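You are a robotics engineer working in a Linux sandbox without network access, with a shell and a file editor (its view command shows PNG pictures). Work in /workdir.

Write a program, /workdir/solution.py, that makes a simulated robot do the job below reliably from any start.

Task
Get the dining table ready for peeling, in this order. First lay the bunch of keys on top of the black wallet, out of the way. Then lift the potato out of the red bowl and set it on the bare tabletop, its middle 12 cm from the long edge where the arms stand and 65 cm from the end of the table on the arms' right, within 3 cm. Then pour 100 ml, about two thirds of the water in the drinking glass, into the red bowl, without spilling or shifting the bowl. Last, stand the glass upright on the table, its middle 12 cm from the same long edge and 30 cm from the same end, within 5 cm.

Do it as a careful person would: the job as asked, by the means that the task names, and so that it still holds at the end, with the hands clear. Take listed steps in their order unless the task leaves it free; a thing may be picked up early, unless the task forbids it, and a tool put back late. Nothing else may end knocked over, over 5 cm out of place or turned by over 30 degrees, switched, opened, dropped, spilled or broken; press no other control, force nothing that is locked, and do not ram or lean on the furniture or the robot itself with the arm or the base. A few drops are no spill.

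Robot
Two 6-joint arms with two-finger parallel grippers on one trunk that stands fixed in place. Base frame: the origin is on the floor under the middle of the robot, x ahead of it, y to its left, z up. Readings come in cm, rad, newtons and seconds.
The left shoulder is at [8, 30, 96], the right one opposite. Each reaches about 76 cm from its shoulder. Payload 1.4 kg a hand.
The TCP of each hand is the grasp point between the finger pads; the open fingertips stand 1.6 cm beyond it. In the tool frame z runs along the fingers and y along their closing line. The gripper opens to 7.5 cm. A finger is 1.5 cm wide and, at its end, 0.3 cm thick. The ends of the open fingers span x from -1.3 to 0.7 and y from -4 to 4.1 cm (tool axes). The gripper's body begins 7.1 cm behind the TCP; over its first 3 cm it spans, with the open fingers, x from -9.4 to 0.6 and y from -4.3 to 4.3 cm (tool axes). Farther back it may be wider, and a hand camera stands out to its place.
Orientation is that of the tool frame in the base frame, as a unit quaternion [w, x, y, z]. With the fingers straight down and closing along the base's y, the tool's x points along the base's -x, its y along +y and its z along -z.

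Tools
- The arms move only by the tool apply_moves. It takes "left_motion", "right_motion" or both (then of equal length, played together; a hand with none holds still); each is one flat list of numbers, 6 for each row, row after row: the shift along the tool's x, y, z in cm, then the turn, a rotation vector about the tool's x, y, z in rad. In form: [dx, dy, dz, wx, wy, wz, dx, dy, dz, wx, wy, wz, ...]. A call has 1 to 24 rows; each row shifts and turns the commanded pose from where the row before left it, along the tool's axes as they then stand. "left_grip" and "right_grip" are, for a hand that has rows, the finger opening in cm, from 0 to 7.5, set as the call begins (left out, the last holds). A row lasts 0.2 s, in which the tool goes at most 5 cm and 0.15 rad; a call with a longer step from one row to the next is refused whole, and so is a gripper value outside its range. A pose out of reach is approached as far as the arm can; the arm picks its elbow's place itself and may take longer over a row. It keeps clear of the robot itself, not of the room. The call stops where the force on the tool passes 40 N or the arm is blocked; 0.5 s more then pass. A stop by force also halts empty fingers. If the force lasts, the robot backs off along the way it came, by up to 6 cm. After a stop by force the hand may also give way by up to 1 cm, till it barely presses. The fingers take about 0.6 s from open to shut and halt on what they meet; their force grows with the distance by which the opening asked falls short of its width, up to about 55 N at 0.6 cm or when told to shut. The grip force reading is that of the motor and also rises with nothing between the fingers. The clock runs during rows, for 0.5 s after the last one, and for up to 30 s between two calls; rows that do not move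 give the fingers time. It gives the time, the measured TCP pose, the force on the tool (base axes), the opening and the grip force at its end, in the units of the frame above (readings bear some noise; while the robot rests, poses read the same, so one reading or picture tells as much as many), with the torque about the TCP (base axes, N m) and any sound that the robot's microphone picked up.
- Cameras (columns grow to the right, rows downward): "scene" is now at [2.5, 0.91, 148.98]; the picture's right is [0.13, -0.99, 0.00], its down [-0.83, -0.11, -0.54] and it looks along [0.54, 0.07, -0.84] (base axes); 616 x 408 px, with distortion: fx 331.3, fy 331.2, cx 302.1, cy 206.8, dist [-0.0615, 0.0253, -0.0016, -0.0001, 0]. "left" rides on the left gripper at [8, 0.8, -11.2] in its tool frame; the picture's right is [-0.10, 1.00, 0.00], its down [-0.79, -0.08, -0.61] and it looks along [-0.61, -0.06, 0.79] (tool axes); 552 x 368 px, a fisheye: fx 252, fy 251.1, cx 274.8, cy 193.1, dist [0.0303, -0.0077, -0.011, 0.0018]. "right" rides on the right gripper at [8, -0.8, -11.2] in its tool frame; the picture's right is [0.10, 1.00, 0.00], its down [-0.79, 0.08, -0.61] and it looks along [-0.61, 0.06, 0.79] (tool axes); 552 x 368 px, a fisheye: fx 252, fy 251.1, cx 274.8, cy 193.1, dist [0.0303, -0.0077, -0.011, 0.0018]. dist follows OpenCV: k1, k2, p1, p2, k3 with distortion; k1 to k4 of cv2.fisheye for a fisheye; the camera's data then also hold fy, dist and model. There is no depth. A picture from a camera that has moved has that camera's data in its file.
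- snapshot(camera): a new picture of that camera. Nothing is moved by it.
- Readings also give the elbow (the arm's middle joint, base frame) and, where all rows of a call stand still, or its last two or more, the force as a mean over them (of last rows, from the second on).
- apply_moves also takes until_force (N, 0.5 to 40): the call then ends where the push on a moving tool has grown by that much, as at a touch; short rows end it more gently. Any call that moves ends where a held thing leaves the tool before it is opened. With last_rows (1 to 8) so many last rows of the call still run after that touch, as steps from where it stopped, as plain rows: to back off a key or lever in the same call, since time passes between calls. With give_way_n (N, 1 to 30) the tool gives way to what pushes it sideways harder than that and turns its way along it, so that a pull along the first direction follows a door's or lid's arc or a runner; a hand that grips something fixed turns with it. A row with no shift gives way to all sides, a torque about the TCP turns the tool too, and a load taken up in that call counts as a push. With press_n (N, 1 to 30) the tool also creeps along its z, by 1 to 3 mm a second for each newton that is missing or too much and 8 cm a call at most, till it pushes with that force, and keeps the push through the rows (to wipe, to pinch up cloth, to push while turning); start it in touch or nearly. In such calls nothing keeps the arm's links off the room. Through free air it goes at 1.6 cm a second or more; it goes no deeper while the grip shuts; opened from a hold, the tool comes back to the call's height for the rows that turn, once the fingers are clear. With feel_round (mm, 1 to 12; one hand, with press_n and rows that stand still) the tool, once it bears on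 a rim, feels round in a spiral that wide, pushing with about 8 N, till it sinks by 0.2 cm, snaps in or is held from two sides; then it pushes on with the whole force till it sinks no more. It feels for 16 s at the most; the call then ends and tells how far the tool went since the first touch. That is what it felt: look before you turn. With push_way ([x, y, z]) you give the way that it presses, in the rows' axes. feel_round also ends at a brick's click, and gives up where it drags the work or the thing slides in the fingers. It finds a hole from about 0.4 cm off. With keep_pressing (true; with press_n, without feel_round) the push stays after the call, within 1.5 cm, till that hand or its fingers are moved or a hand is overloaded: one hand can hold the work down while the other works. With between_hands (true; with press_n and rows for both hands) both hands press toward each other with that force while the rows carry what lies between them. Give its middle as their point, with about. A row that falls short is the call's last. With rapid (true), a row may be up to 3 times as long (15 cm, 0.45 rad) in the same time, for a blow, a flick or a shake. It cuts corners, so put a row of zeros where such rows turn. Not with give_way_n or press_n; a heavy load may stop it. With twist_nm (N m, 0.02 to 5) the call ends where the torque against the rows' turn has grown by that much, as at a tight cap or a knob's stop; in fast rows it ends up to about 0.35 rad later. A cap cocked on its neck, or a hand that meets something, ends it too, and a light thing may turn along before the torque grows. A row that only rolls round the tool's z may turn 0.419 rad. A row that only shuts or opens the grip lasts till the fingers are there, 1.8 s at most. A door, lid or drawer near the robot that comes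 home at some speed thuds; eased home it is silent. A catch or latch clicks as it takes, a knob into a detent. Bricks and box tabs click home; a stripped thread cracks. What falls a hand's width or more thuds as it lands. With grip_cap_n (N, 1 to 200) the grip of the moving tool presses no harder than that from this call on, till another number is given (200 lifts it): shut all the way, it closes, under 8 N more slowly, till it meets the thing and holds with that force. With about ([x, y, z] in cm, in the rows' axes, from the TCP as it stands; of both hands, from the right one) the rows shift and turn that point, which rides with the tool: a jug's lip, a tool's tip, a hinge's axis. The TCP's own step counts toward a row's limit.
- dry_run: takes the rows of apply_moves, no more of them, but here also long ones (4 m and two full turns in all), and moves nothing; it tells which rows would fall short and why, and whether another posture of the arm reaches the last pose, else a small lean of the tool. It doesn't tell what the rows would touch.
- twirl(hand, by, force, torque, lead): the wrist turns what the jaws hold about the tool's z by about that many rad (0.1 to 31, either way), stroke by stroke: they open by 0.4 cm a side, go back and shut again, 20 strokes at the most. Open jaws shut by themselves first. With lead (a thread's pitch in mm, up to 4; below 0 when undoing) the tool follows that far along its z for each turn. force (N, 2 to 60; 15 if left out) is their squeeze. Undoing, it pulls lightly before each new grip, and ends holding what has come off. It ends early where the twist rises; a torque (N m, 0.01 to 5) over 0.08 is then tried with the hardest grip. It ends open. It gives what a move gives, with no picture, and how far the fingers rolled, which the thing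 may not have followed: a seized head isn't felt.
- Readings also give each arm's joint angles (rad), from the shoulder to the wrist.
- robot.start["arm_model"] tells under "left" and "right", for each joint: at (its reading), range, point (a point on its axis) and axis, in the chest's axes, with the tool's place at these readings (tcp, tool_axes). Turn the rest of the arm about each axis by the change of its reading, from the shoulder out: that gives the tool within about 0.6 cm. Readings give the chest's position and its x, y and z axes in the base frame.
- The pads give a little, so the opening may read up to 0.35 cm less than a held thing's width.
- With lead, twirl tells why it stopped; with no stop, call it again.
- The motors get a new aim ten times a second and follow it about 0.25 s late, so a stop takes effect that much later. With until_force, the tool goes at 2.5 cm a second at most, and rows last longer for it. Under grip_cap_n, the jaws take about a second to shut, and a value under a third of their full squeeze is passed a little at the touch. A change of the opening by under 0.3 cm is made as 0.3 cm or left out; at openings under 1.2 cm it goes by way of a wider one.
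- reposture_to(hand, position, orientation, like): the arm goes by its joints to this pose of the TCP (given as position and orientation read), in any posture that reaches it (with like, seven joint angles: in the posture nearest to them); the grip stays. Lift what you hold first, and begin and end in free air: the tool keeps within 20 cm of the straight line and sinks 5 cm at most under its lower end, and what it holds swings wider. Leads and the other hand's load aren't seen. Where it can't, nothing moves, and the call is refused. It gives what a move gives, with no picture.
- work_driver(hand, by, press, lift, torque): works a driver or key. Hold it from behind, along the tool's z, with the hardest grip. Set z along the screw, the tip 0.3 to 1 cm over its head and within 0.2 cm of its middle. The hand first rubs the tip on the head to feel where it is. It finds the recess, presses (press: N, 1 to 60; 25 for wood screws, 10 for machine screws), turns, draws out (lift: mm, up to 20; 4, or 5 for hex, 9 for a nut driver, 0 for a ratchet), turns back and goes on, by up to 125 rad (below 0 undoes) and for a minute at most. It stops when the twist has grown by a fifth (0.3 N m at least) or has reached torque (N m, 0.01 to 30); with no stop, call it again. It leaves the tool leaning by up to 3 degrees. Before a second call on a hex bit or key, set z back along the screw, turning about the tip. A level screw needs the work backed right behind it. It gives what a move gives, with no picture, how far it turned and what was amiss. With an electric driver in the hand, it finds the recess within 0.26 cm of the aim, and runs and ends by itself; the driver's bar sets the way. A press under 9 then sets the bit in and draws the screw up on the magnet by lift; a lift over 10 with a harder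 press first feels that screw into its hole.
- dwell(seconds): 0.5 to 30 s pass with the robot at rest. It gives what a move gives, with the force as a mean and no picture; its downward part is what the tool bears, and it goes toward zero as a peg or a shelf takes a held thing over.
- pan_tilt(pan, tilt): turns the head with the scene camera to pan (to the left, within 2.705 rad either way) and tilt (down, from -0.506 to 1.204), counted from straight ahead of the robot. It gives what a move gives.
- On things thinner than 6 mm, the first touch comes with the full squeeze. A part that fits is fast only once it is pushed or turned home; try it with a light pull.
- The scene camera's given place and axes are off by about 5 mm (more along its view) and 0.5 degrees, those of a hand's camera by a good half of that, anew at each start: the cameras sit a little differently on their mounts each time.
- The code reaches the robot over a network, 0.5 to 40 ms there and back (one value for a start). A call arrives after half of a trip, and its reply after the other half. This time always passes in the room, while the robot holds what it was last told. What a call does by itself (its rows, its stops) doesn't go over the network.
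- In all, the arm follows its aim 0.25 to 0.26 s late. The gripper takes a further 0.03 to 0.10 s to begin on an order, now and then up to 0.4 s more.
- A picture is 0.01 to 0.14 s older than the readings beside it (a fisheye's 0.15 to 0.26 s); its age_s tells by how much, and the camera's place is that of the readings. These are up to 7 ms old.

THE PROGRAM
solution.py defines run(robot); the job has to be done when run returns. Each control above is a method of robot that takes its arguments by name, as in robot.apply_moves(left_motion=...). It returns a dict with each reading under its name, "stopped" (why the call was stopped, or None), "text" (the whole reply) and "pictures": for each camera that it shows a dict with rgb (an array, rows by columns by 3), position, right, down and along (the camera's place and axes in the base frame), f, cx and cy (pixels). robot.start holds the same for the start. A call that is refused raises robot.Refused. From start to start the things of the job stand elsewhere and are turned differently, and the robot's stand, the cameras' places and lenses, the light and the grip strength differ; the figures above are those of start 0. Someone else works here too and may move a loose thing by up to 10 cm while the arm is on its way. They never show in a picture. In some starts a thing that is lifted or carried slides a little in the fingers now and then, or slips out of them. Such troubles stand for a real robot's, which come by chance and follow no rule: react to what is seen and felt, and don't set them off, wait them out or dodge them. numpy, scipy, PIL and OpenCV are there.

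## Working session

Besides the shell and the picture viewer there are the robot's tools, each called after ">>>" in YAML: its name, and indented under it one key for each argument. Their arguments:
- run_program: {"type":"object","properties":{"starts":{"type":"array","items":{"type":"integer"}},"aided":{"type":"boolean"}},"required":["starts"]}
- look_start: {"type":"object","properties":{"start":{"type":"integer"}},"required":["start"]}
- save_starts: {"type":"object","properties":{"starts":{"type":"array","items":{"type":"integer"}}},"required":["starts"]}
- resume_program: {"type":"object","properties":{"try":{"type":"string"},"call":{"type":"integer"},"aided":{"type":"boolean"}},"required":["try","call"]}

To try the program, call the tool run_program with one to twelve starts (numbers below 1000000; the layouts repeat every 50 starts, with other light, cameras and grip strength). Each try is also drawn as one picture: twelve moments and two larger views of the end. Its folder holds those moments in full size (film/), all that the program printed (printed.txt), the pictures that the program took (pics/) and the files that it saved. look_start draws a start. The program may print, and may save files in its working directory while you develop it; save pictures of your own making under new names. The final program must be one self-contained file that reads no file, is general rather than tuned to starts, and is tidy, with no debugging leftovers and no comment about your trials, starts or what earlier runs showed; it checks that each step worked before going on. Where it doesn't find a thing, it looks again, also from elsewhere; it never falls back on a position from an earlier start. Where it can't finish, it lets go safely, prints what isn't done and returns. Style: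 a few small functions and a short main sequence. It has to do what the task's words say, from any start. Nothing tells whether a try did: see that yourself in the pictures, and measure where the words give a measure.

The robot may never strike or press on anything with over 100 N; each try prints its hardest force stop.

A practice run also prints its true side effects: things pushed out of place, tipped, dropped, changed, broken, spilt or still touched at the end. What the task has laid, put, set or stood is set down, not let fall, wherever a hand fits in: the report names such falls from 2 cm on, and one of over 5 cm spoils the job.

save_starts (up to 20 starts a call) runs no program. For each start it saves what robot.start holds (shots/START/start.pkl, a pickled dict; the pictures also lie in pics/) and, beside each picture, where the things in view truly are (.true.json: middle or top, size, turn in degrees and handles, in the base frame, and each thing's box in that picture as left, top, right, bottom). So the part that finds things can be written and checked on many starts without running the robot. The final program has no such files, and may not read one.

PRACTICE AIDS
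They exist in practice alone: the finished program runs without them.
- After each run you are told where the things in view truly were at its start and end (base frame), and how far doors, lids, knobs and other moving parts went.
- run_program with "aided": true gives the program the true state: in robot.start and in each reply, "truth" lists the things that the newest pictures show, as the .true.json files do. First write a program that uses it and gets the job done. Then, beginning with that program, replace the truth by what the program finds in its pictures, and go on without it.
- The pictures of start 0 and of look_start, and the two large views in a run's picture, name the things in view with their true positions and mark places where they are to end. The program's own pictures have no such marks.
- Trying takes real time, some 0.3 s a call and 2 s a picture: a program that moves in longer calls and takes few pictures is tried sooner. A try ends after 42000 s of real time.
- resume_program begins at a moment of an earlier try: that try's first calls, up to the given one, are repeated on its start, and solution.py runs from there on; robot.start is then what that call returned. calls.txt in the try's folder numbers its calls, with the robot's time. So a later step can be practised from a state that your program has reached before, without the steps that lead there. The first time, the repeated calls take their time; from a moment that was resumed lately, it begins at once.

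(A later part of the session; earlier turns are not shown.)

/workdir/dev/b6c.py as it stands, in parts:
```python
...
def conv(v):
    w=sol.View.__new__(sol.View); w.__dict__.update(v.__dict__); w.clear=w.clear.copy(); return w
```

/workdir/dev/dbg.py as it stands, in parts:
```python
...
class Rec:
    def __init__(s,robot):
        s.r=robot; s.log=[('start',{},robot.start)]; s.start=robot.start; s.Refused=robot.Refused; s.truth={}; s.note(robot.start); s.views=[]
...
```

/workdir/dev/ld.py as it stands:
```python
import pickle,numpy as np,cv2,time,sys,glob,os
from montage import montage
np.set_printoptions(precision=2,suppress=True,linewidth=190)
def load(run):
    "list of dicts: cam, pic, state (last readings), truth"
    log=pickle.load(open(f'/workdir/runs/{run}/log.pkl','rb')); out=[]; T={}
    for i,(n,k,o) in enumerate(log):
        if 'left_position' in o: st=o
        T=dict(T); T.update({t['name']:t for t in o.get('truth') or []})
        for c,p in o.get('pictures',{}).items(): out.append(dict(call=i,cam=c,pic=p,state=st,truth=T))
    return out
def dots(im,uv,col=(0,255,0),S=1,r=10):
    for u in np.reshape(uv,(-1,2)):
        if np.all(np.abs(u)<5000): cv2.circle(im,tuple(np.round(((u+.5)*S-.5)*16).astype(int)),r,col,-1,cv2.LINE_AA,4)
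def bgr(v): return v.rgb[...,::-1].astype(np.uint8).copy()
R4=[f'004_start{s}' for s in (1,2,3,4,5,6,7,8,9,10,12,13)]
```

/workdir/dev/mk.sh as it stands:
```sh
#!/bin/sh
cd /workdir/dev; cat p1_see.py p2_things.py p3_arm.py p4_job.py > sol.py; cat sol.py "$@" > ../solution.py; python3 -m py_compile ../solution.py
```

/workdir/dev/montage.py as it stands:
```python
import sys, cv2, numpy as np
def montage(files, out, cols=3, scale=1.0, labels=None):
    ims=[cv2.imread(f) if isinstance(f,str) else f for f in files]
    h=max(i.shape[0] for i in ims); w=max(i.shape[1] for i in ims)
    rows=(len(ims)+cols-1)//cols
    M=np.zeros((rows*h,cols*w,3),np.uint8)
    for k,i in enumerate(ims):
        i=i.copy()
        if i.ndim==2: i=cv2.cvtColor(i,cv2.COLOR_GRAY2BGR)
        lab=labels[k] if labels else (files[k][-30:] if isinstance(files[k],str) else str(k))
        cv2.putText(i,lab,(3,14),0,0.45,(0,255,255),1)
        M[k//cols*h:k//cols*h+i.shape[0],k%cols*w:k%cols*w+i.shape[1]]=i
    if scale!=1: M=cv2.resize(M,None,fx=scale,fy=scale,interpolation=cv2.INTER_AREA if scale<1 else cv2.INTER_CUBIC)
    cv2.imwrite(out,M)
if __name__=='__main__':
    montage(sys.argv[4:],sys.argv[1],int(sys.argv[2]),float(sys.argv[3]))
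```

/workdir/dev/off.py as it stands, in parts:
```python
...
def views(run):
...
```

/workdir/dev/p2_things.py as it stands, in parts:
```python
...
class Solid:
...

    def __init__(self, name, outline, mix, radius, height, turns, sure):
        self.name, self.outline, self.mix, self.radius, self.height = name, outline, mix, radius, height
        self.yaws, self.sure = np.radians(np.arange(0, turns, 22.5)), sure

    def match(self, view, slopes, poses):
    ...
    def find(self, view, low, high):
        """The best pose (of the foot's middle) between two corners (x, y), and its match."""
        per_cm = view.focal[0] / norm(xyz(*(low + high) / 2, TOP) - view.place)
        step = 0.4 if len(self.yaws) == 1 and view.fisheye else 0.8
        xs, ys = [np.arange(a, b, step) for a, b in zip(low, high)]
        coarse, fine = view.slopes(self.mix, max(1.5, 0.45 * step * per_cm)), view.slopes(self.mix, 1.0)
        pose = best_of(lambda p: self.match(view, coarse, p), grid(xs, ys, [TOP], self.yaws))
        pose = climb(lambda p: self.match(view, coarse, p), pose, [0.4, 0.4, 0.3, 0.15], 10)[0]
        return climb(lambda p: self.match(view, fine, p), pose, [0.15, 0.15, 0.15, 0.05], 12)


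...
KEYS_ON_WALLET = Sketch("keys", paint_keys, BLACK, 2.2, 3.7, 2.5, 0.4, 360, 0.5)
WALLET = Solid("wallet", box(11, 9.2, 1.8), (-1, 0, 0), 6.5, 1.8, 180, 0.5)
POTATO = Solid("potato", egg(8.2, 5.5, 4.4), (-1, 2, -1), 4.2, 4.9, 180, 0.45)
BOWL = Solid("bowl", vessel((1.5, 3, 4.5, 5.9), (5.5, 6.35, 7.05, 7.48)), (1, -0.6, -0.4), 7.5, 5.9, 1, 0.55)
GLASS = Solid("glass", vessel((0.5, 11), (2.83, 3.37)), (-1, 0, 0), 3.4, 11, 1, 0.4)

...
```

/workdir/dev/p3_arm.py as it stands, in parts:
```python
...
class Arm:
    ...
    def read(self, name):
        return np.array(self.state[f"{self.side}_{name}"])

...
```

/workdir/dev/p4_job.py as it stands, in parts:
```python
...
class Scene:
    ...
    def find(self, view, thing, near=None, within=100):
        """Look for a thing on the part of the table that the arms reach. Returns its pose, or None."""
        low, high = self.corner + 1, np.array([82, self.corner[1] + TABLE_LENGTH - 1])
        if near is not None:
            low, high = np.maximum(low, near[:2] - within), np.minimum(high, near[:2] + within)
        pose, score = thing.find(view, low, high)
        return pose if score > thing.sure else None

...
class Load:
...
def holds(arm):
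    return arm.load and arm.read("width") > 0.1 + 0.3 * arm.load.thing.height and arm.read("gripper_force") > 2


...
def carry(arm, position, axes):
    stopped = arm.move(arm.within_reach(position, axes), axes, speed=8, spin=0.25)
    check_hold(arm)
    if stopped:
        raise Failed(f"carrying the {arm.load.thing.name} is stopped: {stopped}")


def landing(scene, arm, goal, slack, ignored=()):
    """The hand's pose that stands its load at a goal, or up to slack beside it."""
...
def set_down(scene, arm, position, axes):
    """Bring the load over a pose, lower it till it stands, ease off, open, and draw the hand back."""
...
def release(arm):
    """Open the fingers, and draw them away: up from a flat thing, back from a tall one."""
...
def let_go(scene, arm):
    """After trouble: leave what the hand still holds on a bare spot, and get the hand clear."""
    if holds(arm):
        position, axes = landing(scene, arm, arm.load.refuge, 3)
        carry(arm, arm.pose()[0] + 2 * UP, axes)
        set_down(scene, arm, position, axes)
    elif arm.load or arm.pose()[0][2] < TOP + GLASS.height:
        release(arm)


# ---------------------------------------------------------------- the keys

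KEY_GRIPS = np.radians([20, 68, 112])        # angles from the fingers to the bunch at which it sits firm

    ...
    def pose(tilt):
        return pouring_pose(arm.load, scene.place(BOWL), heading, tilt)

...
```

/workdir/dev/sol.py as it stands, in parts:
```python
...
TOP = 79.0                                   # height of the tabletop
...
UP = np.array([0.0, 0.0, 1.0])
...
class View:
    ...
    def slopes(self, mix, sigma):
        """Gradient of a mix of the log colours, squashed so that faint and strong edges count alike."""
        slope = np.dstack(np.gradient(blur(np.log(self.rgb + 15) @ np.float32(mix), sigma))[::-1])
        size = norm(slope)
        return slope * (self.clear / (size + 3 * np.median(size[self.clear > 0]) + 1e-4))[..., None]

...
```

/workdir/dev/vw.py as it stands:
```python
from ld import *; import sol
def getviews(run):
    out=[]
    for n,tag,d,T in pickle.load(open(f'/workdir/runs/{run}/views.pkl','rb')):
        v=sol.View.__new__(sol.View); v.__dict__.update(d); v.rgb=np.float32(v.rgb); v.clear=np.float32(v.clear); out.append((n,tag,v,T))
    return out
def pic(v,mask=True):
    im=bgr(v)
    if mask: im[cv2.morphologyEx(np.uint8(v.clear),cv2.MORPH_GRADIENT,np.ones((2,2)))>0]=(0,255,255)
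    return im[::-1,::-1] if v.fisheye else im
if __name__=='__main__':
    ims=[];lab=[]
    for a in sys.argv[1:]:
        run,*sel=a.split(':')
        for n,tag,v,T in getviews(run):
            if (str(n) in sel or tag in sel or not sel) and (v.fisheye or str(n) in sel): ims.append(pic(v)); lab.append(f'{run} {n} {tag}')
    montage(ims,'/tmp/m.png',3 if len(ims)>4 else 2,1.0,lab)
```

>>> run_program:
  starts: [1,4]
  aided: true

```text
start 1: the program crashed; ended at 73 s after 40 calls; force stops 0; side effects: none; picture: runs/013_start1/film.png
truly, at the start (base frame, cm): bunch of keys middle [65.5, 7.4, 79.3], turned 179.0 degrees; wallet middle [51.3, 37.5, 79.9], turned 40.0 degrees; potato middle [61.0, -13.0, 81.7], turned 180.0 degrees; dining table top [87.0, 10.0, 79.0], turned -180.0 degrees; glass middle [53.1, -31.7, 84.5], turned 25.0 degrees; bowl middle [61.0, -13.0, 82.0], turned -180.0 degrees; charging plug middle [79.8, 30.4, 79.4], turned -108.0 degrees
truly, at the end (base frame, cm): bunch of keys middle [52.9, 38.7, 81.1], turned 147.0 degrees; wallet middle [51.3, 37.5, 79.9], turned 40.0 degrees; potato middle [61.0, -13.0, 81.7], turned 180.0 degrees; dining table top [87.0, 10.0, 79.0], turned -180.0 degrees; glass middle [53.1, -31.7, 84.5], turned 25.0 degrees; bowl middle [61.0, -13.0, 82.0], turned -180.0 degrees; phone middle [88.4, 27.7, 79.4], turned -108.0 degrees
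16 table [ 0.05 -0.05  0.55] 0.38
29   hand keys q 0.79 [-0.12 -0.41  0.42  4.68] at [65.38  6.99]
36 lifted keys left t 63.0 at [66.16  7.01 84.9 ] ypr [-17.89  40.32  -0.4 ] w 4.26 24.1
39   hand wallet q 0.45 [ 0.79  0.29 -0.65  1.08] at [52.09 37.79]
Trying again: the hand's camera does not find the wallet
   [call 40 stopped: stopped in row 9 (left hand): the held thing left the tool; the commanded pose is now the measured one ]
calls 40 cpu 14
Traceback (most recent call last):
  File "solution.py", line 1013, in run
    left_to_do[0][1](scene)
    ~~~~~~~~~~~~~~~~^^^^^^^
  File "solution.py", line 856, in lay_keys
    if scene.track(scene.hand_view(arm), WALLET) < 2:
       ~~~~~~~~~~~^^^^^^^^^^^^^^^^^^^^^^^^^^^^^^
  File "solution.py", line 699, in track
    raise Failed(f"the hand's camera does not find the {thing.name}")
<run_path>.Failed: the hand's camera does not find the wallet

During handling of the above exception, another exception occurred:

Traceback (most recent call last):
  File "solution.py", line 1070, in run
    try: _run(robot)
         ~~~~^^^^^^^
  File "solution.py", line 1016, in run
    let_go(scene, scene.left)
    ~~~~~~^^^^^^^^^^^^^^^^^^^
  File "solution.py", line 823, in let_go
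    carry(arm, arm.pose()[0] + 2 * UP, axes)
    ~~~~~^^^^^^^^^^^^^^^^^^^^^^^^^^^^^^^^^^^
  File "solution.py", line 786, in carry
    check_hold(arm)
    ~~~~~~~~~~^^^^^
  File "solution.py", line 773, in check_hold
    raise Failed(f"the hand does not hold the {arm.load.thing.name}")
<run_path>.Failed: the hand does not hold the keys

start 4: the program crashed; ended at 70 s after 41 calls; force stops 0; side effects: none; picture: runs/013_start4/film.png
truly, at the start (base frame, cm): bunch of keys middle [49.0, 6.7, 79.3], turned 179.0 degrees; wallet middle [56.0, 26.7, 79.9], turned 17.0 degrees; potato middle [61.0, -18.0, 81.7], turned 180.0 degrees; dining table top [87.0, 5.0, 79.0], turned -180.0 degrees; glass middle [53.8, -43.0, 84.5], turned -154.0 degrees; bowl middle [61.0, -18.0, 82.0], turned -180.0 degrees; charging plug middle [79.8, 25.4, 79.4], turned -108.0 degrees
truly, at the end (base frame, cm): bunch of keys middle [53.5, 16.2, 79.3], turned 95.0 degrees; wallet middle [56.0, 26.7, 79.9], turned 17.0 degrees; potato middle [61.0, -18.0, 81.7], turned 180.0 degrees; dining table top [87.0, 5.0, 79.0], turned -180.0 degrees; glass middle [53.8, -43.0, 84.5], turned -154.0 degrees; bowl middle [61.0, -18.0, 82.0], turned -180.0 degrees; phone middle [88.4, 22.7, 79.4], turned -108.0 degrees
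16 table [-0.09 -0.58  0.24] 0.39
29   hand keys q 0.76 [ 0.24 -0.2   0.34  4.19] at [49.24  6.5 ]
36 lifted keys left t 61.0 at [50.11  6.39 85.04] ypr [-16.53  39.88  -0.65] w 4.25 22.6
39   hand wallet q 0.33 [ 0.01 -1.23 -0.39 89.88] at [56.01 25.47]
Trying again: the hand's camera does not find the wallet
   [call 41 stopped: stopped in row 9 (left hand): the held thing left the tool; the commanded pose is now the measured one ]
calls 41 cpu 13
Traceback (most recent call last):
  File "solution.py", line 1013, in run
    left_to_do[0][1](scene)
    ~~~~~~~~~~~~~~~~^^^^^^^
  File "solution.py", line 856, in lay_keys
    if scene.track(scene.hand_view(arm), WALLET) < 2:
       ~~~~~~~~~~~^^^^^^^^^^^^^^^^^^^^^^^^^^^^^^
  File "solution.py", line 699, in track
    raise Failed(f"the hand's camera does not find the {thing.name}")
<run_path>.Failed: the hand's camera does not find the wallet

During handling of the above exception, another exception occurred:

Traceback (most recent call last):
  File "solution.py", line 1070, in run
    try: _run(robot)
         ~~~~^^^^^^^
  File "solution.py", line 1016, in run
    let_go(scene, scene.left)
    ~~~~~~^^^^^^^^^^^^^^^^^^^
  File "solution.py", line 824, in let_go
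    set_down(scene, arm, position, axes)
    ~~~~~~~~^^^^^^^^^^^^^^^^^^^^^^^^^^^^
  File "solution.py", line 1055, in g
    o=f(*a,**k); after(o,*a); return o
  File "solution.py", line 803, in set_down
    carry(arm, xyz(*position[:2], max(arm.pose()[0][2], position[2] + 2)), axes)
    ~~~~~^^^^^^^^^^^^^^^^^^^^^^^^^^^^^^^^^^^^^^^^^^^^^^^^^^^^^^^^^^^^^^^^^^^^^^^
  File "solution.py", line 786, in carry
    check_hold(arm)
    ~~~~~~~~~~^^^^^
  File "solution.py", line 773, in check_hold
    raise Failed(f"the hand does not hold the {arm.load.thing.name}")
<run_path>.Failed: the hand does not hold the keys
```

```bash
cd /workdir/dev; python3 vw.py 013_start1:39 013_start4:39; cat > lg.py <<'E'
from ld import *
run,side,a,b=sys.argv[1],sys.argv[2],int(sys.argv[3]),int(sys.argv[4])
log=pickle.load(open(f'/workdir/runs/{run}/log.pkl','rb'))
for i,(n,k,o) in list(enumerate(log))[a:b]:
    T=[ (t['name'],t['centre'],t['yaw'],t['tilt']) for t in o.get('truth') or [] if len(sys.argv)>5 and sys.argv[5] in t['name']]
    if side+'_position' in o: print(i,n,len(k.get(side+'_motion',[]))//6,{x:y for x,y in k.items() if 'motion' not in x},'t',o['time'],o[side+'_position'],'F',o[side+'_contact_force'],'w',o[side+'_width'],o[side+'_gripper_force'],o['stopped'] or '',*T)
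    else: print(i,n,k,*T)
E
python3 lg.py 013_start1 left 29 45 keys; python3 lg.py 013_start4 left 29 45 keys; grep -h TRIAL ../runs/011_*/printed.txt | awk '$2>=8 && $2<=32' | sort -k2n | cut -c1-170
```

```text
29 snapshot {'camera': 'left'} ('bunch of keys', [65.5, 7.4, 79.3], 179.0, 0)
30 apply_moves 4 {} t 52.6 [65.5, 7.32, 84.77] F [-9.0, 3.9, 0.7] w 7.5 0.0  ('bunch of keys', [65.5, 7.4, 79.3], 179.0, 0)
31 apply_moves 3 {} t 53.8 [65.95, 7.07, 81.89] F [-2.4, 0.4, 2.0] w 7.5 0.1  ('bunch of keys', [65.5, 7.4, 79.3], 179.0, 0)
32 apply_moves 4 {} t 55.1 [65.92, 7.06, 80.95] F [2.1, 0.1, 5.4] w 7.49 0.1  ('bunch of keys', [65.5, 7.4, 79.3], 179.0, 0)
33 apply_moves 5 {'grip_cap_n': 8, 'left_grip': 0.0} t 58.8 [66.09, 6.95, 80.98] F [-3.2, 0.9, 2.8] w 4.3 10.3  ('bunch of keys', [65.6, 7.6, 79.4], -179.0, 1)
34 apply_moves 5 {'grip_cap_n': 25, 'left_grip': 0.0} t 60.4 [66.18, 6.93, 81.01] F [-1.3, 1.1, 4.1] w 4.26 24.2  ('bunch of keys', [65.6, 7.5, 79.4], -179.0, 1)
35 apply_moves 5 {} t 61.9 [65.55, 7.2, 82.98] F [1.1, 0.0, -3.8] w 4.26 24.2  ('bunch of keys', [65.0, 7.9, 81.1], -178.0, 3)
36 apply_moves 3 {} t 63.0 [66.22, 6.98, 85.24] F [8.8, -4.4, -0.4] w 4.26 24.1  ('bunch of keys', [65.6, 7.5, 83.4], -179.0, 1)
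37 apply_moves 22 {} t 68.1 [51.95, 37.17, 85.25] F [3.1, -0.1, -2.8] w 4.26 24.0  ('bunch of keys', [51.2, 37.0, 83.7], -152.0, 2)
38 dwell 0 {'seconds': 0.5} t 69.1 [51.95, 37.17, 85.25] F [3.1, -0.3, -2.3] w 4.26 23.9  ('bunch of keys', [51.2, 37.0, 83.7], -152.0, 2)
39 snapshot {'camera': 'left'} ('bunch of keys', [51.2, 37.0, 83.7], -152.0, 2)
40 apply_moves 11 {} t 72.9 [52.05, 37.33, 87.3] F [-0.1, 0.1, 0.0] w 0.0 36.6 stopped in row 9 (left hand): the held thing left the tool; the commanded pose is now the measured one ('bunch of keys', [52.9, 38.7, 81.1], 147.0, 0)
29 snapshot {'camera': 'left'} ('bunch of keys', [49.0, 6.7, 79.3], 179.0, 0)
30 apply_moves 4 {} t 50.9 [48.87, 6.38, 84.93] F [-4.5, 2.0, 0.3] w 7.49 0.2  ('bunch of keys', [49.0, 6.7, 79.3], 179.0, 0)
31 apply_moves 3 {} t 52.0 [49.19, 6.32, 82.52] F [-0.6, -0.9, 2.0] w 7.49 0.0  ('bunch of keys', [49.0, 6.7, 79.3], 179.0, 0)
32 apply_moves 4 {} t 53.3 [49.29, 6.19, 81.3] F [-2.5, 1.2, 4.7] w 7.49 0.0  ('bunch of keys', [49.0, 6.7, 79.3], 179.0, 0)
33 apply_moves 5 {'grip_cap_n': 8, 'left_grip': 0.0} t 57.0 [49.41, 6.1, 81.35] F [-2.4, 1.4, 4.6] w 4.32 8.0  ('bunch of keys', [49.0, 6.9, 79.3], -179.0, 0)
34 apply_moves 5 {'grip_cap_n': 25, 'left_grip': 0.0} t 58.5 [49.57, 6.07, 81.37] F [-1.8, -0.1, 4.5] w 4.25 22.8  ('bunch of keys', [49.2, 6.9, 79.4], -179.0, 1)
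35 apply_moves 5 {} t 60.1 [49.06, 6.47, 83.95] F [-0.7, 0.2, -2.6] w 4.25 23.2  ('bunch of keys', [48.5, 7.3, 81.8], -179.0, 3)
36 apply_moves 2 {} t 61.0 [49.63, 6.01, 85.84] F [4.1, -2.2, -2.5] w 4.25 22.6  ('bunch of keys', [49.2, 6.9, 83.6], -178.0, 1)
37 apply_moves 13 {} t 64.2 [56.06, 25.27, 85.64] F [-7.4, 0.2, -0.3] w 4.25 22.4  ('bunch of keys', [55.4, 25.4, 83.7], -167.0, 2)
38 dwell 0 {'seconds': 0.5} t 65.2 [56.07, 25.28, 85.66] F [-4.3, 0.6, 0.0] w 4.25 22.5  ('bunch of keys', [55.4, 25.4, 83.7], -167.0, 2)
39 snapshot {'camera': 'left'} ('bunch of keys', [55.4, 25.4, 83.7], -167.0, 2)
40 apply_moves 9 {} t 67.8 [56.19, 25.42, 87.71] F [-1.9, -1.0, -0.5] w 4.25 22.4  ('bunch of keys', [55.7, 25.6, 85.8], 170.0, 2)
41 apply_moves 13 {} t 70.0 [51.31, 11.24, 87.63] F [1.3, 0.7, -2.6] w 2.74 0.0 stopped in row 9 (left hand): the held thing left the tool; the commanded pose is now the measured one ('bunch of keys', [53.5, 16.2, 79.3], 95.0, 0)
TRIAL   9 (14, 14) short 0.87 [-0.34  0.07 -0.32] 189 rise 0.08 [4.32, 4.32, 4.32, 4.32] [-1.38  0.41 -0.14] 206 3 OK
TRIAL  11 (8, 200) short 1.02 [-0.53 -0.08 -0.17] 191 rise 0.12 [4.31, 4.25, 4.25, 4.25, 4.25] [-1.08  0.71 -0.01] 204 3 OK
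TRIAL  13 (8, 200) short 0.85 [-0.34  0.09 -0.34] 193 rise 0.33 [4.32, 3.52, 3.52, 3.52, 3.52] [-0.16  0.82  0.09] 177 6 OK
TRIAL  14 (14, 14) short 0.90 [-1.2   0.21 -0.3 ] 194 rise 0.02 [4.29, 4.29, 4.29, 4.29] [-1.32  0.74 -0.24] 200 3 OK
TRIAL  15 (8, 200) short 0.91 [-0.67 -0.07 -0.29] 15 rise -0.00 [4.32, 4.29, 4.26, 4.26, 4.26] [-0.99  0.02 -0.08] 26 3 OK
TRIAL  16 (8, 25) short 0.97 [-0.82 -0.04 -0.22] 196 rise 0.22 [4.4, 3.59, 3.59, 3.56, 3.56] [-0.32  0.59  0.11] 176 3 OK
TRIAL  18 (8, 25) short 0.72 [-1.26  0.02 -0.48] 198 rise 0.06 [4.41, 4.29, 4.29, 4.29, 4.29] [-1.31  0.64 -0.35] 202 2 OK
TRIAL  22 (8, 25) short 0.93 [-0.44  0.26 -0.27] 22 rise 0.01 [4.32, 4.29, 4.29, 4.29, 4.29] [-0.63  0.37 -0.1 ] 26 4 OK
TRIAL  23 (14, 14) short 0.99 [-0.9  -0.03 -0.21] 23 rise 0.01 [4.31, 4.31, 4.31, 4.31] [-0.78  0.23  0.05] 25 5 OK
TRIAL  23 (8, 25) short 1.07 [-0.22  0.01 -0.13] 23 rise -0.10 [4.36, 4.33, 4.29, 4.29, 4.29] [-0.65  0.19  0.07] 26 7 OK
TRIAL  24 (14, 14) short 1.04 [-1.4  -0.17 -0.15] 204 rise -0.04 [4.33, 4.31, 4.31, 4.31] [-1.42  0.47 -0.13] 207 1 OK
TRIAL  26 (8, 200) short 0.96 [-0.66  0.22 -0.23] 206 rise 0.67 [4.31, 0.0, 0.0] [-1.75 -0.56  3.94] 203 0 LOST
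TRIAL  27 (14, 14) short 0.90 [-1.03 -0.02 -0.29] 27 rise 0.02 [4.32, 4.32, 4.32, 4.32] [-0.77  0.2  -0.09] 26 4 OK
TRIAL  27 (14, 14) short 0.94 [-1.46  0.23 -0.25] 207 rise 0.06 [4.32, 4.32, 4.32, 4.32] [-1.22  0.8  -0.06] 203 3 OK
TRIAL  28 (8, 200) short 1.01 [-0.89 -0.07 -0.19] 28 rise 0.03 [4.36, 4.29, 4.27, 4.27, 4.27] [-0.73  0.28  0.02] 28 4 OK
TRIAL  28 (8, 25) short 0.92 [-0.67  0.19 -0.27] 208 rise 0.91 [4.07, 0.0, 0.0] [-1.1  -0.43  4.  ] 198 0 LOST
TRIAL  32 (14, 14) short 0.92 [-0.95  0.16 -0.28] 32 rise -0.07 [4.35, 4.35, 4.35, 4.35] [-0.8   0.09 -0.13] 28 7 OK
```

View /tmp/m.png

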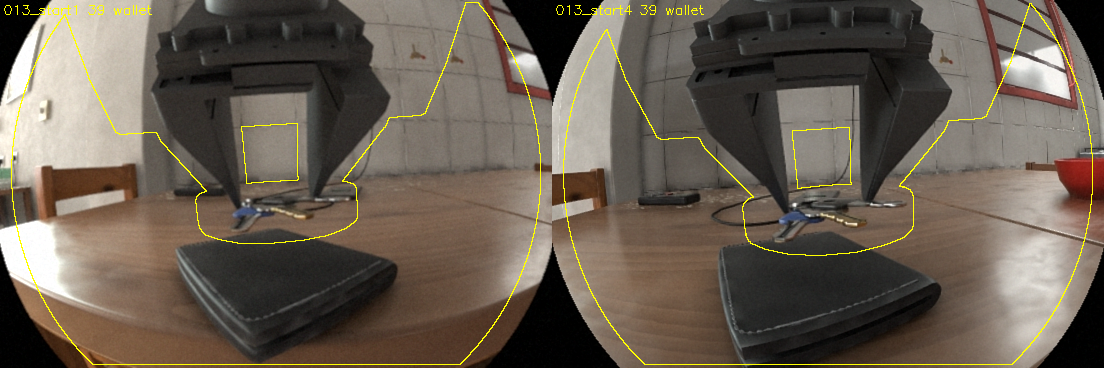

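```bash
cd /workdir/dev; python3 - <<'E'
s=open('p2_things.py').read()
s=s.replace('''    def __init__(self, name, outline, mix, radius, height, turns, sure):
        self.name, self.outline, self.mix, self.radius, self.height = name, outline, mix, radius, height
        self.yaws, self.sure = np.radians(np.arange(0, turns, 22.5)), sure
''','''    def __init__(self, name, outline, mix, radius, height, rough, turns, sure):
        self.name, self.outline, self.mix, self.radius, self.height = name, outline, mix, radius, height
        self.rough, self.yaws, self.sure = rough, np.radians(np.arange(0, turns, 22.5)), sure
''')
s=s.replace('''        coarse, fine = view.slopes(self.mix, max(1.5, 0.45 * step * per_cm)), view.slopes(self.mix, 1.0)
''','''        coarse = view.slopes(self.mix, max(1.5, 0.45 * step * per_cm))
        fine = view.slopes(self.mix, max(1.0, self.rough * per_cm))
''')
s=s.replace("6.5, 1.8, 180, 0.5)","6.5, 1.8, 0.22, 180, 0.45)").replace("4.2, 4.9, 180, 0.45)","4.2, 4.9, 0.15, 180, 0.5)").replace("7.5, 5.9, 1, 0.55)","7.5, 5.9, 0.07, 1, 0.55)").replace("3.4, 11, 1, 0.4)","3.4, 11, 0.05, 1, 0.4)")
open('p2_things.py','w').write(s)
s=open('p4_job.py').read()
s=s.replace('''    if holds(arm):
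        position, axes = landing(scene, arm, arm.load.refuge, 3)
        carry(arm, arm.pose()[0] + 2 * UP, axes)
        set_down(scene, arm, position, axes)
    elif arm.load or arm.pose()[0][2] < TOP + GLASS.height:
        release(arm)
''','''    try:
        if holds(arm):
            position, axes = landing(scene, arm, arm.load.refuge, 3)
            if arm.load.thing is GLASS:
                carry(arm, arm.pose()[0] + 2 * UP, axes)
            set_down(scene, arm, position, axes)
    except Failed as trouble:
        print("While setting down:", trouble)
    if arm.load or arm.pose()[0][2] < TOP + GLASS.height:
        release(arm)
''')
open('p4_job.py','w').write(s)
E
./mk.sh dbg.py; cat > t2.py <<'E'
from vw import *; from off import views; from b6c import conv
V=[(v,T) for r in ('013_start1','013_start4') for n,tag,v,T in getviews(r) if tag=='wallet']+[(conv(views(r)[11]['view']),views(r)[11]['truth']) for r in R4[:4]]
for v,T in V:
    c=np.array(T['wallet']['centre']); o=[]
    for mix in ((-1,0,0),(-1.5,0,1),(-2,0,1.7)):
      for r in (.1,.22,.35):
        sol.WALLET.rough=r; sol.WALLET.mix=mix; p,q=sol.WALLET.find(v,c[:2]-12.7,c[:2]+12); o.append('%4.1f %4.1f q%.2f'%(*(p[:2]-c[:2]),q))
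    print(' | '.join(o))
E
python3 t2.py
```

```text
 0.7  0.3 q0.49 |  0.8  0.4 q0.48 |  0.7  0.4 q0.45 |  1.1  0.2 q0.61 |  1.0  0.3 q0.60 |  0.7  0.1 q0.59 |  1.2  0.2 q0.61 |  1.2  0.3 q0.61 |  0.9  0.1 q0.58
 0.5  0.2 q0.45 |  0.5  0.0 q0.40 |  0.3 -0.1 q0.39 |  0.5  0.3 q0.51 |  0.6  0.3 q0.52 |  0.2  0.1 q0.50 |  0.8  0.4 q0.52 |  0.7  0.4 q0.52 |  0.5  0.4 q0.50
 1.4  0.6 q0.61 |  1.1  0.4 q0.65 |  0.9  0.5 q0.64 |  1.9  0.5 q0.71 |  1.4  0.4 q0.74 |  1.5  0.3 q0.74 |  2.0  0.7 q0.69 |  1.5  0.3 q0.73 |  1.5  0.4 q0.72
 1.1 -0.6 q0.64 |  0.7 -0.6 q0.67 |  0.3 -0.5 q0.66 |  1.3 -0.6 q0.70 |  1.0 -0.6 q0.76 |  0.8 -0.5 q0.77 |  1.3 -0.6 q0.69 |  1.6 -0.8 q0.76 |  1.4 -0.8 q0.75
-0.3  0.4 q0.74 | -0.3  0.3 q0.75 | -0.4  0.3 q0.76 | -0.2  0.5 q0.80 |  0.4  0.3 q0.84 |  0.0  0.3 q0.85 |  0.7  0.3 q0.80 |  0.5  0.3 q0.84 |  0.3  0.3 q0.83
-0.5  0.5 q0.59 | -0.9  0.5 q0.62 | -0.9  0.6 q0.60 |  0.5  0.4 q0.74 |  0.3  0.4 q0.74 | -0.3  0.3 q0.73 |  0.5  0.4 q0.73 |  0.3  0.4 q0.74 | -0.0  0.3 q0.72
```

```bash
cd /workdir/dev; sed -i 's/box(11, 9.2, 1.8), (-1, 0, 0), 6.5, 1.8, 0.22, 180, 0.45/box(11, 9.2, 1.8), (-1.5, 0, 1), 6.5, 1.8, 0.18, 180, 0.38/' p2_things.py; ./mk.sh dbg.py
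```

```text
(no output)
```

>>> run_program:
  starts: [1,4]
  aided: true

```text
start 1: the program ran to its end; ended at 338 s after 224 calls; force stops 0; side effects: none; picture: runs/014_start1/film.png
truly, at the start (base frame, cm): bunch of keys middle [65.5, 7.4, 79.3], turned 179.0 degrees; wallet middle [51.3, 37.5, 79.9], turned 40.0 degrees; potato middle [61.0, -13.0, 81.7], turned 180.0 degrees; dining table top [87.0, 10.0, 79.0], turned -180.0 degrees; glass middle [53.1, -31.7, 84.5], turned 25.0 degrees; bowl middle [61.0, -13.0, 82.0], turned -180.0 degrees; charging plug middle [79.8, 30.4, 79.4], turned -108.0 degrees
truly, at the end (base frame, cm): bunch of keys middle [51.9, 37.5, 81.1], turned -152.0 degrees; wallet middle [51.3, 37.4, 79.9], turned 40.0 degrees; potato middle [59.3, 5.1, 81.2], turned -146.0 degrees; dining table top [87.0, 10.0, 79.0], turned -180.0 degrees; glass middle [54.6, -32.4, 84.5], turned 34.0 degrees; bowl middle [61.0, -13.0, 82.0], turned 180.0 degrees
1
118 held right t 187.8 at [ 62.79 -23.9   93.47] ypr [ 7.66 26.6  -1.09] w 5.98 29.1
      {'name': 'glass', 'centre': [63.1, -24.2, 92.5], 'size': [6.8, 6.8, 11.0], 'yaw': 35.0, 'tilt': 2, 'foot_top_z': [86.8, 98.1]}
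118   hand bowl q 0.40 [ 7.67  3.03 -0.61 12.12] at [68.67 -9.97]
Trying again: the hand's camera does not find the bowl
129 set down at [ 52.91 -31.92  85.46]
137   head potato q 0.55 [-0.45  0.21  0.11 -9.5 ] at [58.85  5.31]
141   hand glass q 0.60 [ -0.1   -0.01   0.2  -25.97] at [ 53.3  -32.01]
141   level 7.09 q 0.71 ml 144.7
144   hand glass q 0.57 [ -0.24  -0.22   0.03 -28.9 ] at [ 53.16 -32.22]
150 lifted glass right t 235.0 at [ 53.35 -32.04  87.33] ypr [-1.93 26.55  0.34] w 5.98 30.7
151 lifted glass right t 236.8 at [ 52.88 -32.02  92.59] ypr [-1.93 26.43  0.34] w 5.98 30.7
154 held right t 240.1 at [ 62.86 -23.87  93.5 ] ypr [ 7.6  26.17 -0.59] w 5.92 28.5
      {'name': 'glass', 'centre': [62.7, -24.1, 92.5], 'size': [6.8, 6.8, 11.0], 'yaw': 31.0, 'tilt': 1, 'foot_top_z': [86.9, 98.0]}
154   hand bowl q 0.44 [ 7.58  3.01 -0.61  2.46] at [68.58 -9.99]
Trying again: the hand's camera does not find the bowl
163 set down at [ 53.36 -32.25  85.35]
171   head potato q 0.56 [-0.62  0.35  0.19 -0.57] at [58.68  5.45]
175   hand glass q 0.61 [-0.16 -0.    0.16 -8.75] at [ 53.44 -32.2 ]
175   level 7.15 q 0.71 ml 146.1
178   hand glass q 0.45 [  7.5    1.05   0.21 -14.02] at [ 61.1  -31.15]
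181   hand glass q 0.51 [ -0.1    0.13  -0.   -38.01] at [ 54.3  -32.07]
184   hand glass q 0.57 [ -0.23  -0.2   -0.02 -30.74] at [ 54.17 -32.4 ]
193 lifted glass right t 293.1 at [ 54.09 -32.39  87.03] ypr [-2.87 27.2   0.25] w 6.33 30.2
194 lifted glass right t 294.8 at [ 53.49 -32.29  92.13] ypr [-2.89 27.2   0.25] w 6.33 30.2
197 held right t 298.0 at [ 62.51 -24.03  92.97] ypr [ 7.64 27.44 -1.03] w 6.33 29.6
      {'name': 'glass', 'centre': [62.8, -24.2, 92.3], 'size': [6.8, 6.8, 11.0], 'yaw': 46.0, 'tilt': 2, 'foot_top_z': [86.6, 98.0]}
197   hand bowl q 0.40 [ 7.59  3.07 -0.75 -7.95] at [68.59 -9.93]
Trying again: the hand's camera does not find the bowl
207 set down at [ 54.15 -32.41  85.04]
215   head potato q 0.58 [-0.48  0.39  0.17 -6.77] at [58.82  5.49]
219   hand glass q 0.46 [  8.1   -1.33  -0.88 -41.01] at [ 62.7  -33.73]
224   hand glass q 0.34 [ 12.87  -2.64  -0.19 -37.28] at [ 67.47 -35.04]
Trying again: the hand's camera does not find the glass
Not done: pour the water into the bowl; stand the glass in its place
calls 224 cpu 29

start 4: the program ran to its end; ended at 395 s after 266 calls; force stops 0; side effects: none; picture: runs/014_start4/film.png
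truly, at the start (base frame, cm): bunch of keys middle [49.0, 6.7, 79.3], turned 179.0 degrees; wallet middle [56.0, 26.7, 79.9], turned 17.0 degrees; potato middle [61.0, -18.0, 81.7], turned 180.0 degrees; dining table top [87.0, 5.0, 79.0], turned -180.0 degrees; glass middle [53.8, -43.0, 84.5], turned -154.0 degrees; bowl middle [61.0, -18.0, 82.0], turned -180.0 degrees; charging plug middle [79.8, 25.4, 79.4], turned -108.0 degrees
truly, at the end (base frame, cm): bunch of keys middle [56.2, 25.9, 81.1], turned -166.0 degrees; wallet middle [56.0, 26.7, 79.9], turned 17.0 degrees; potato middle [58.3, -0.4, 81.2], turned -146.0 degrees; dining table top [87.0, 5.0, 79.0], turned -180.0 degrees; glass middle [52.7, -42.1, 84.5], turned -172.0 degrees; bowl middle [61.0, -17.8, 82.0], turned -177.0 degrees
s not find the bowl
   [call 151 stopped: stopped in row 7 (right hand): the arm was blocked; the commanded pose is now the measured one ]
155 set down at [ 54.68 -43.23  85.33]
164   hand glass q 0.63 [-0.   -0.04 -0.22 12.18] at [ 51.7  -42.04]
164   level 7.25 q 0.80 ml 148.8
167   hand glass q 0.59 [-0.11  0.04 -0.24 -7.29] at [ 51.59 -41.96]
175 lifted glass right t 265.1 at [ 51.38 -41.91  87.14] ypr [-14.33  27.55   0.22] w 5.94 33.6
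176 lifted glass right t 266.8 at [ 50.87 -41.83  92.66] ypr [-14.46  27.43  -0.07] w 5.94 33.4
179 held right t 270.6 at [ 61.43 -29.23  93.27] ypr [ 2.47 27.45 -1.47] w 5.94 33.2
      {'name': 'glass', 'centre': [61.5, -29.5, 92.3], 'size': [6.8, 6.8, 11.0], 'yaw': -152.0, 'tilt': 2, 'foot_top_z': [86.6, 98.0]}
179   hand bowl q 0.50 [ 0.33  0.24  0.12 -4.7 ] at [ 61.33 -17.56]
Trying again: the hand's camera does not find the bowl
188 set down at [ 51.56 -41.95  85.39]
200   hand glass q 0.66 [ 0.05  0.04 -0.25 -9.4 ] at [ 51.95 -42.26]
200   level 7.27 q 0.80 ml 149.3
203   hand glass q 0.60 [-0.09  0.08 -0.27  4.03] at [ 51.81 -42.22]
211 lifted glass right t 316.2 at [ 51.7  -42.38  87.32] ypr [-14.78  27.09   0.77] w 5.94 35.2
212 lifted glass right t 317.9 at [ 51.31 -42.12  92.48] ypr [-14.75  27.27   0.68] w 5.94 35.5
215 held right t 321.7 at [ 61.4  -29.54  93.18] ypr [ 2.8  27.26 -0.95] w 5.94 34.8
      {'name': 'glass', 'centre': [61.3, -29.9, 92.2], 'size': [6.8, 6.8, 11.0], 'yaw': -151.0, 'tilt': 2, 'foot_top_z': [86.6, 97.9]}
215   hand bowl q 0.52 [ 1.03  0.66 -0.04 -5.58] at [ 62.03 -17.14]
Trying again: the hand's camera does not find the bowl
225 set down at [ 51.87 -42.32  85.28]
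237   hand glass q 0.63 [ -0.05  -0.27  -0.2  -13.88] at [ 52.25 -42.37]
237   level 7.26 q 0.80 ml 149.1
240   hand glass q 0.61 [-0.13  0.06 -0.29 -1.21] at [ 52.17 -42.04]
250 lifted glass right t 370.1 at [ 52.21 -42.    87.05] ypr [-14.49  27.57  -0.21] w 5.9 33.3
251 lifted glass right t 371.8 at [ 51.85 -41.77  92.71] ypr [-14.86  27.29  -0.19] w 5.9 33.4
254 held right t 375.6 at [ 61.48 -29.33  93.19] ypr [ 2.84 27.51 -1.16] w 5.9 33.5
      {'name': 'glass', 'centre': [61.3, -29.6, 92.2], 'size': [6.8, 6.8, 11.0], 'yaw': -154.0, 'tilt': 2, 'foot_top_z': [86.6, 97.8]}
254   hand bowl q 0.51 [ 1.59  0.76 -0.13 -7.19] at [ 62.59 -17.04]
Trying again: the hand's camera does not find the bowl
263 set down at [ 52.33 -42.09  85.24]
Not done: pour the water into the bowl; stand the glass in its place
calls 266 cpu 28
```

```bash
cd /workdir/dev; python3 vw.py 014_start1:118:141:144:178:219:224 014_start4:179; head -32 ../runs/014_start1/printed.txt; head -42 ../runs/014_start4/printed.txt; python3 lg.py 014_start4 right 140 158 glass
```

```text
16 table [ 0.11 -0.02  0.71] 0.37
29   hand keys q 0.79 [-0.02 -0.36  0.49  5.22] at [65.48  7.04]
36 lifted keys left t 63.7 at [66.59  7.14 85.25] ypr [-17.21  39.47  -0.05] w 4.27 25.0
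39   hand wallet q 0.62 [ 1.13  0.36 -0.71  0.73] at [52.43 37.86]
47 set down at [52.11 37.49 82.56]
62   hand bowl q 0.79 [-0.26  0.06  0.16 -4.75] at [ 60.74 -12.94]
70 lifted potato right t 115.2 at [ 60.3  -12.64  88.99] ypr [ 0.49 44.16 -0.09] w 5.53 22.5
77 set down at [58.05  4.96 81.7 ]
83   head potato q 0.54 [ -0.5    0.27   0.13 -13.44] at [58.8   5.37]
87   hand glass q 0.44 [  7.06  -1.06  -0.64 -26.81] at [ 60.16 -32.76]
90   hand glass q 0.44 [  0.11  -0.12   0.1  -29.29] at [ 53.21 -31.82]
93   hand glass q 0.45 [  6.97  -0.98  -0.05 -10.22] at [ 60.07 -32.68]
96   hand glass q 0.40 [  5.48  -1.06   0.36 -27.49] at [ 58.58 -32.76]
Trying again: the hand's camera does not find the glass
101   head potato q 0.59 [-0.63  0.22  0.09 -7.85] at [58.67  5.32]
105   hand glass q 0.59 [ -0.09   0.04   0.04 -25.44] at [ 53.01 -31.66]
105   level 7.20 q 0.70 ml 147.3
108   hand glass q 0.57 [ -0.36  -0.22   0.01 -15.41] at [ 52.74 -31.92]
114 lifted glass right t 182.7 at [ 52.95 -31.72  87.46] ypr [-1.82 26.17 -0.14] w 6.0 29.2
115 lifted glass right t 184.4 at [ 52.41 -31.63  92.6 ] ypr [-1.83 26.23 -0.08] w 5.98 29.1
118 held right t 187.8 at [ 62.79 -23.9   93.47] ypr [ 7.66 26.6  -1.09] w 5.98 29.1
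      {'name': 'glass', 'centre': [63.1, -24.2, 92.5], 'size': [6.8, 6.8, 11.0], 'yaw': 35.0, 'tilt': 2, 'foot_top_z': [86.8, 98.1]}
118   hand bowl q 0.40 [ 7.67  3.03 -0.61 12.12] at [68.67 -9.97]
Trying again: the hand's camera does not find the bowl
129 set down at [ 52.91 -31.92  85.46]
137   head potato q 0.55 [-0.45  0.21  0.11 -9.5 ] at [58.85  5.31]
141   hand glass q 0.60 [ -0.1   -0.01   0.2  -25.97] at [ 53.3  -32.01]
141   level 7.09 q 0.71 ml 144.7
144   hand glass q 0.57 [ -0.24  -0.22   0.03 -28.9 ] at [ 53.16 -32.22]
150 lifted glass right t 235.0 at [ 53.35 -32.04  87.33] ypr [-1.93 26.55  0.34] w 5.98 30.7
151 lifted glass right t 236.8 at [ 52.88 -32.02  92.59] ypr [-1.93 26.43  0.34] w 5.98 30.7
154 held right t 240.1 at [ 62.86 -23.87  93.5 ] ypr [ 7.6  26.17 -0.59] w 5.92 28.5
16 table [-0.04 -0.55  0.3 ] 0.39
29   hand keys q 0.76 [ 0.24 -0.27  0.36  3.51] at [49.24  6.43]
37 lifted keys left t 61.8 at [50.04  6.21 84.67] ypr [-17.35  39.77  -0.74] w 4.25 22.6
40   hand wallet q 0.55 [ 0.76  0.33 -0.68 -0.19] at [56.76 27.03]
47 set down at [56.69 25.79 82.4 ]
63   hand bowl q 0.87 [ 0.13  0.15 -0.01 -1.43] at [ 61.13 -17.85]
71 lifted potato right t 112.3 at [ 60.49 -17.94  88.74] ypr [-2.43 45.65 -1.2 ] w 5.54 19.9
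79 set down at [57.62 -0.71 81.72]
89   hand glass q 0.70 [  0.07  -0.13  -0.14 -32.15] at [ 53.87 -43.13]
89   level 7.31 q 0.81 ml 150.3
92   hand glass q 0.64 [  0.     0.04  -0.17 -17.75] at [ 53.8  -42.96]
99 lifted glass right t 156.3 at [ 53.7  -43.11  86.99] ypr [-15.78  27.07  -0.22] w 6.41 34.2
100 lifted glass right t 158.0 at [ 53.18 -42.97  92.42] ypr [-15.78  27.3   -0.22] w 6.41 33.9
103 held right t 161.7 at [ 61.47 -29.04  93.12] ypr [ 3.03 26.6  -1.62] w 6.26 31.0
      {'name': 'glass', 'centre': [61.5, -29.4, 92.2], 'size': [6.8, 6.8, 11.0], 'yaw': -141.0, 'tilt': 3, 'foot_top_z': [86.5, 98.0]}
103   hand bowl q 0.51 [ 8.79  2.32 -0.68 -0.71] at [ 69.79 -15.48]
Trying again: the hand's camera does not find the bowl
114 set down at [ 53.94 -42.98  85.25]
126   hand glass q 0.69 [ 0.13 -0.05 -0.23 -4.21] at [ 54.63 -43.25]
126   level 7.33 q 0.81 ml 150.9
129   hand glass q 0.62 [ 0.03  0.06 -0.21 -9.27] at [ 54.53 -43.14]
139 lifted glass right t 211.7 at [ 55.41 -43.51  88.68] ypr [-15.14  23.76   0.5 ] w 6.37 35.1
141 lifted glass right t 214.3 at [ 55.34 -43.39  92.57] ypr [-14.63  24.16   0.73] w 6.37 34.2
144 held right t 217.9 at [ 61.5  -29.28  93.07] ypr [ 2.72 26.87 -1.17] w 6.26 34.5
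      {'name': 'glass', 'centre': [59.8, -29.9, 88.9], 'size': [6.8, 6.8, 11.0], 'yaw': -147.0, 'tilt': 4, 'foot_top_z': [83.1, 94.7]}
144   hand bowl q 0.49 [  0.78   0.48  -0.01 -10.67] at [ 61.78 -17.32]
Trying again: the hand's camera does not find the bowl
   [call 151 stopped: stopped in row 7 (right hand): the arm was blocked; the commanded pose is now the measured one ]
155 set down at [ 54.68 -43.23  85.33]
164   hand glass q 0.63 [-0.   -0.04 -0.22 12.18] at [ 51.7  -42.04]
164   level 7.25 q 0.80 ml 148.8
167   hand glass q 0.59 [-0.11  0.04 -0.24 -7.29] at [ 51.59 -41.96]
175 lifted glass right t 265.1 at [ 51.38 -41.91  87.14] ypr [-14.33  27.55   0.22] w 5.94 33.6
176 lifted glass right t 266.8 at [ 50.87 -41.83  92.66] ypr [-14.46  27.43  -0.07] w 5.94 33.4
179 held right t 270.6 at [ 61.43 -29.23  93.27] ypr [ 2.47 27.45 -1.47] w 5.94 33.2
      {'name': 'glass', 'centre': [61.5, -29.5, 92.3], 'size': [6.8, 6.8, 11.0], 'yaw': -152.0, 'tilt': 2, 'foot_top_z': [86.6, 98.0]}
179   hand bowl q 0.50 [ 0.33  0.24  0.12 -4.7 ] at [ 61.33 -17.56]
Trying again: the hand's camera does not find the bowl
188 set down at [ 51.56 -41.95  85.39]
200   hand glass q 0.66 [ 0.05  0.04 -0.25 -9.4 ] at [ 51.95 -42.26]
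200   level 7.27 q 0.80 ml 149.3
203   hand glass q 0.60 [-0.09  0.08 -0.27  4.03] at [ 51.81 -42.22]
140 apply_moves 5 {} t 213.2 [54.45, -42.81, 89.27] F [-0.4, -1.4, -6.9] w 6.37 35.3  ('glass', [52.3, -42.7, 86.0], -163.0, 6)
141 apply_moves 3 {} t 214.3 [55.74, -43.29, 91.72] F [-1.2, 0.3, -5.9] w 6.37 34.2  ('glass', [53.9, -43.0, 88.3], -162.0, 1)
142 apply_moves 10 {} t 216.9 [61.79, -29.42, 92.25] F [-8.7, -1.5, -4.1] w 6.26 34.8  ('glass', [59.8, -29.9, 88.9], -147.0, 4)
143 dwell 0 {'seconds': 0.5} t 217.9 [61.8, -29.4, 92.27] F [-6.2, 0.3, -3.6] w 6.26 34.5  ('glass', [59.8, -29.9, 88.9], -147.0, 4)
144 snapshot {'camera': 'right'} ('glass', [59.8, -29.9, 88.9], -147.0, 4)
145 apply_moves 7 {} t 220.1 [61.81, -29.53, 94.06] F [-3.5, 0.2, -3.3] w 6.26 34.6  ('glass', [59.7, -29.4, 90.7], -165.0, 3)
146 apply_moves 10 {} t 222.6 [55.0, -42.85, 93.62] F [4.3, -0.4, -4.3] w 6.26 34.2  ('glass', [53.0, -42.4, 90.2], -166.0, 3)
147 apply_moves 9 {} t 224.9 [56.32, -43.43, 87.77] F [0.4, 0.0, 4.5] w 6.12 34.8  ('glass', [54.2, -43.2, 84.5], -169.0, 0)
148 apply_moves 3 {} t 226.1 [56.29, -43.53, 87.72] F [-1.8, 1.9, 6.0] w 6.12 35.0  ('glass', [54.2, -43.2, 84.5], -169.0, 0)
149 apply_moves 3 {} t 227.2 [56.27, -43.43, 87.64] F [-1.5, -1.1, 7.3] w 6.12 35.0  ('glass', [54.2, -43.2, 84.5], -169.0, 0)
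150 apply_moves 3 {} t 228.5 [56.27, -43.36, 87.55] F [-4.1, -0.2, 8.3] w 6.12 34.8  ('glass', [54.2, -43.2, 84.5], -169.0, 0)
151 apply_moves 7 {} t 230.9 [56.81, -43.65, 87.75] F [-0.1, 0.9, -0.1] w 6.12 34.4 stopped in row 7 (right hand): the arm was blocked; the commanded pose is now the measured one ('glass', [54.4, -43.2, 84.6], -169.0, 2)
152 apply_moves 7 {} t 232.9 [55.15, -43.26, 88.02] F [-0.4, 0.9, -6.9] w 6.12 33.8  ('glass', [52.4, -42.7, 84.9], -169.0, 8)
153 apply_moves 5 {'right_grip': 7.5} t 234.6 [56.34, -43.58, 90.44] F [1.4, 0.4, -3.0] w 7.49 0.0  ('glass', [51.6, -42.6, 84.5], -168.0, 1)
154 apply_moves 11 {} t 237.3 [46.9, -40.91, 90.34] F [3.1, -0.6, -2.1] w 7.49 0.1  ('glass', [51.6, -42.5, 84.6], -167.0, 1)
155 apply_moves 2 {'right_grip': 7.5} t 238.2 [46.9, -40.91, 90.33] F [2.4, -0.5, -1.3] w 7.49 0.2  ('glass', [51.6, -42.5, 84.5], -167.0, 1)
156 apply_moves 3 {} t 239.3 [46.7, -40.88, 96.06] F [0.1, 0.4, -3.9] w 7.49 0.2  ('glass', [51.6, -42.4, 84.5], -167.0, 1)
157 apply_moves 18 {} t 243.5 [20.53, -67.49, 105.67] F [-0.5, 3.8, -3.1] w 7.49 0.0  ('glass', [51.7, -42.0, 84.5], -169.0, 0)
```

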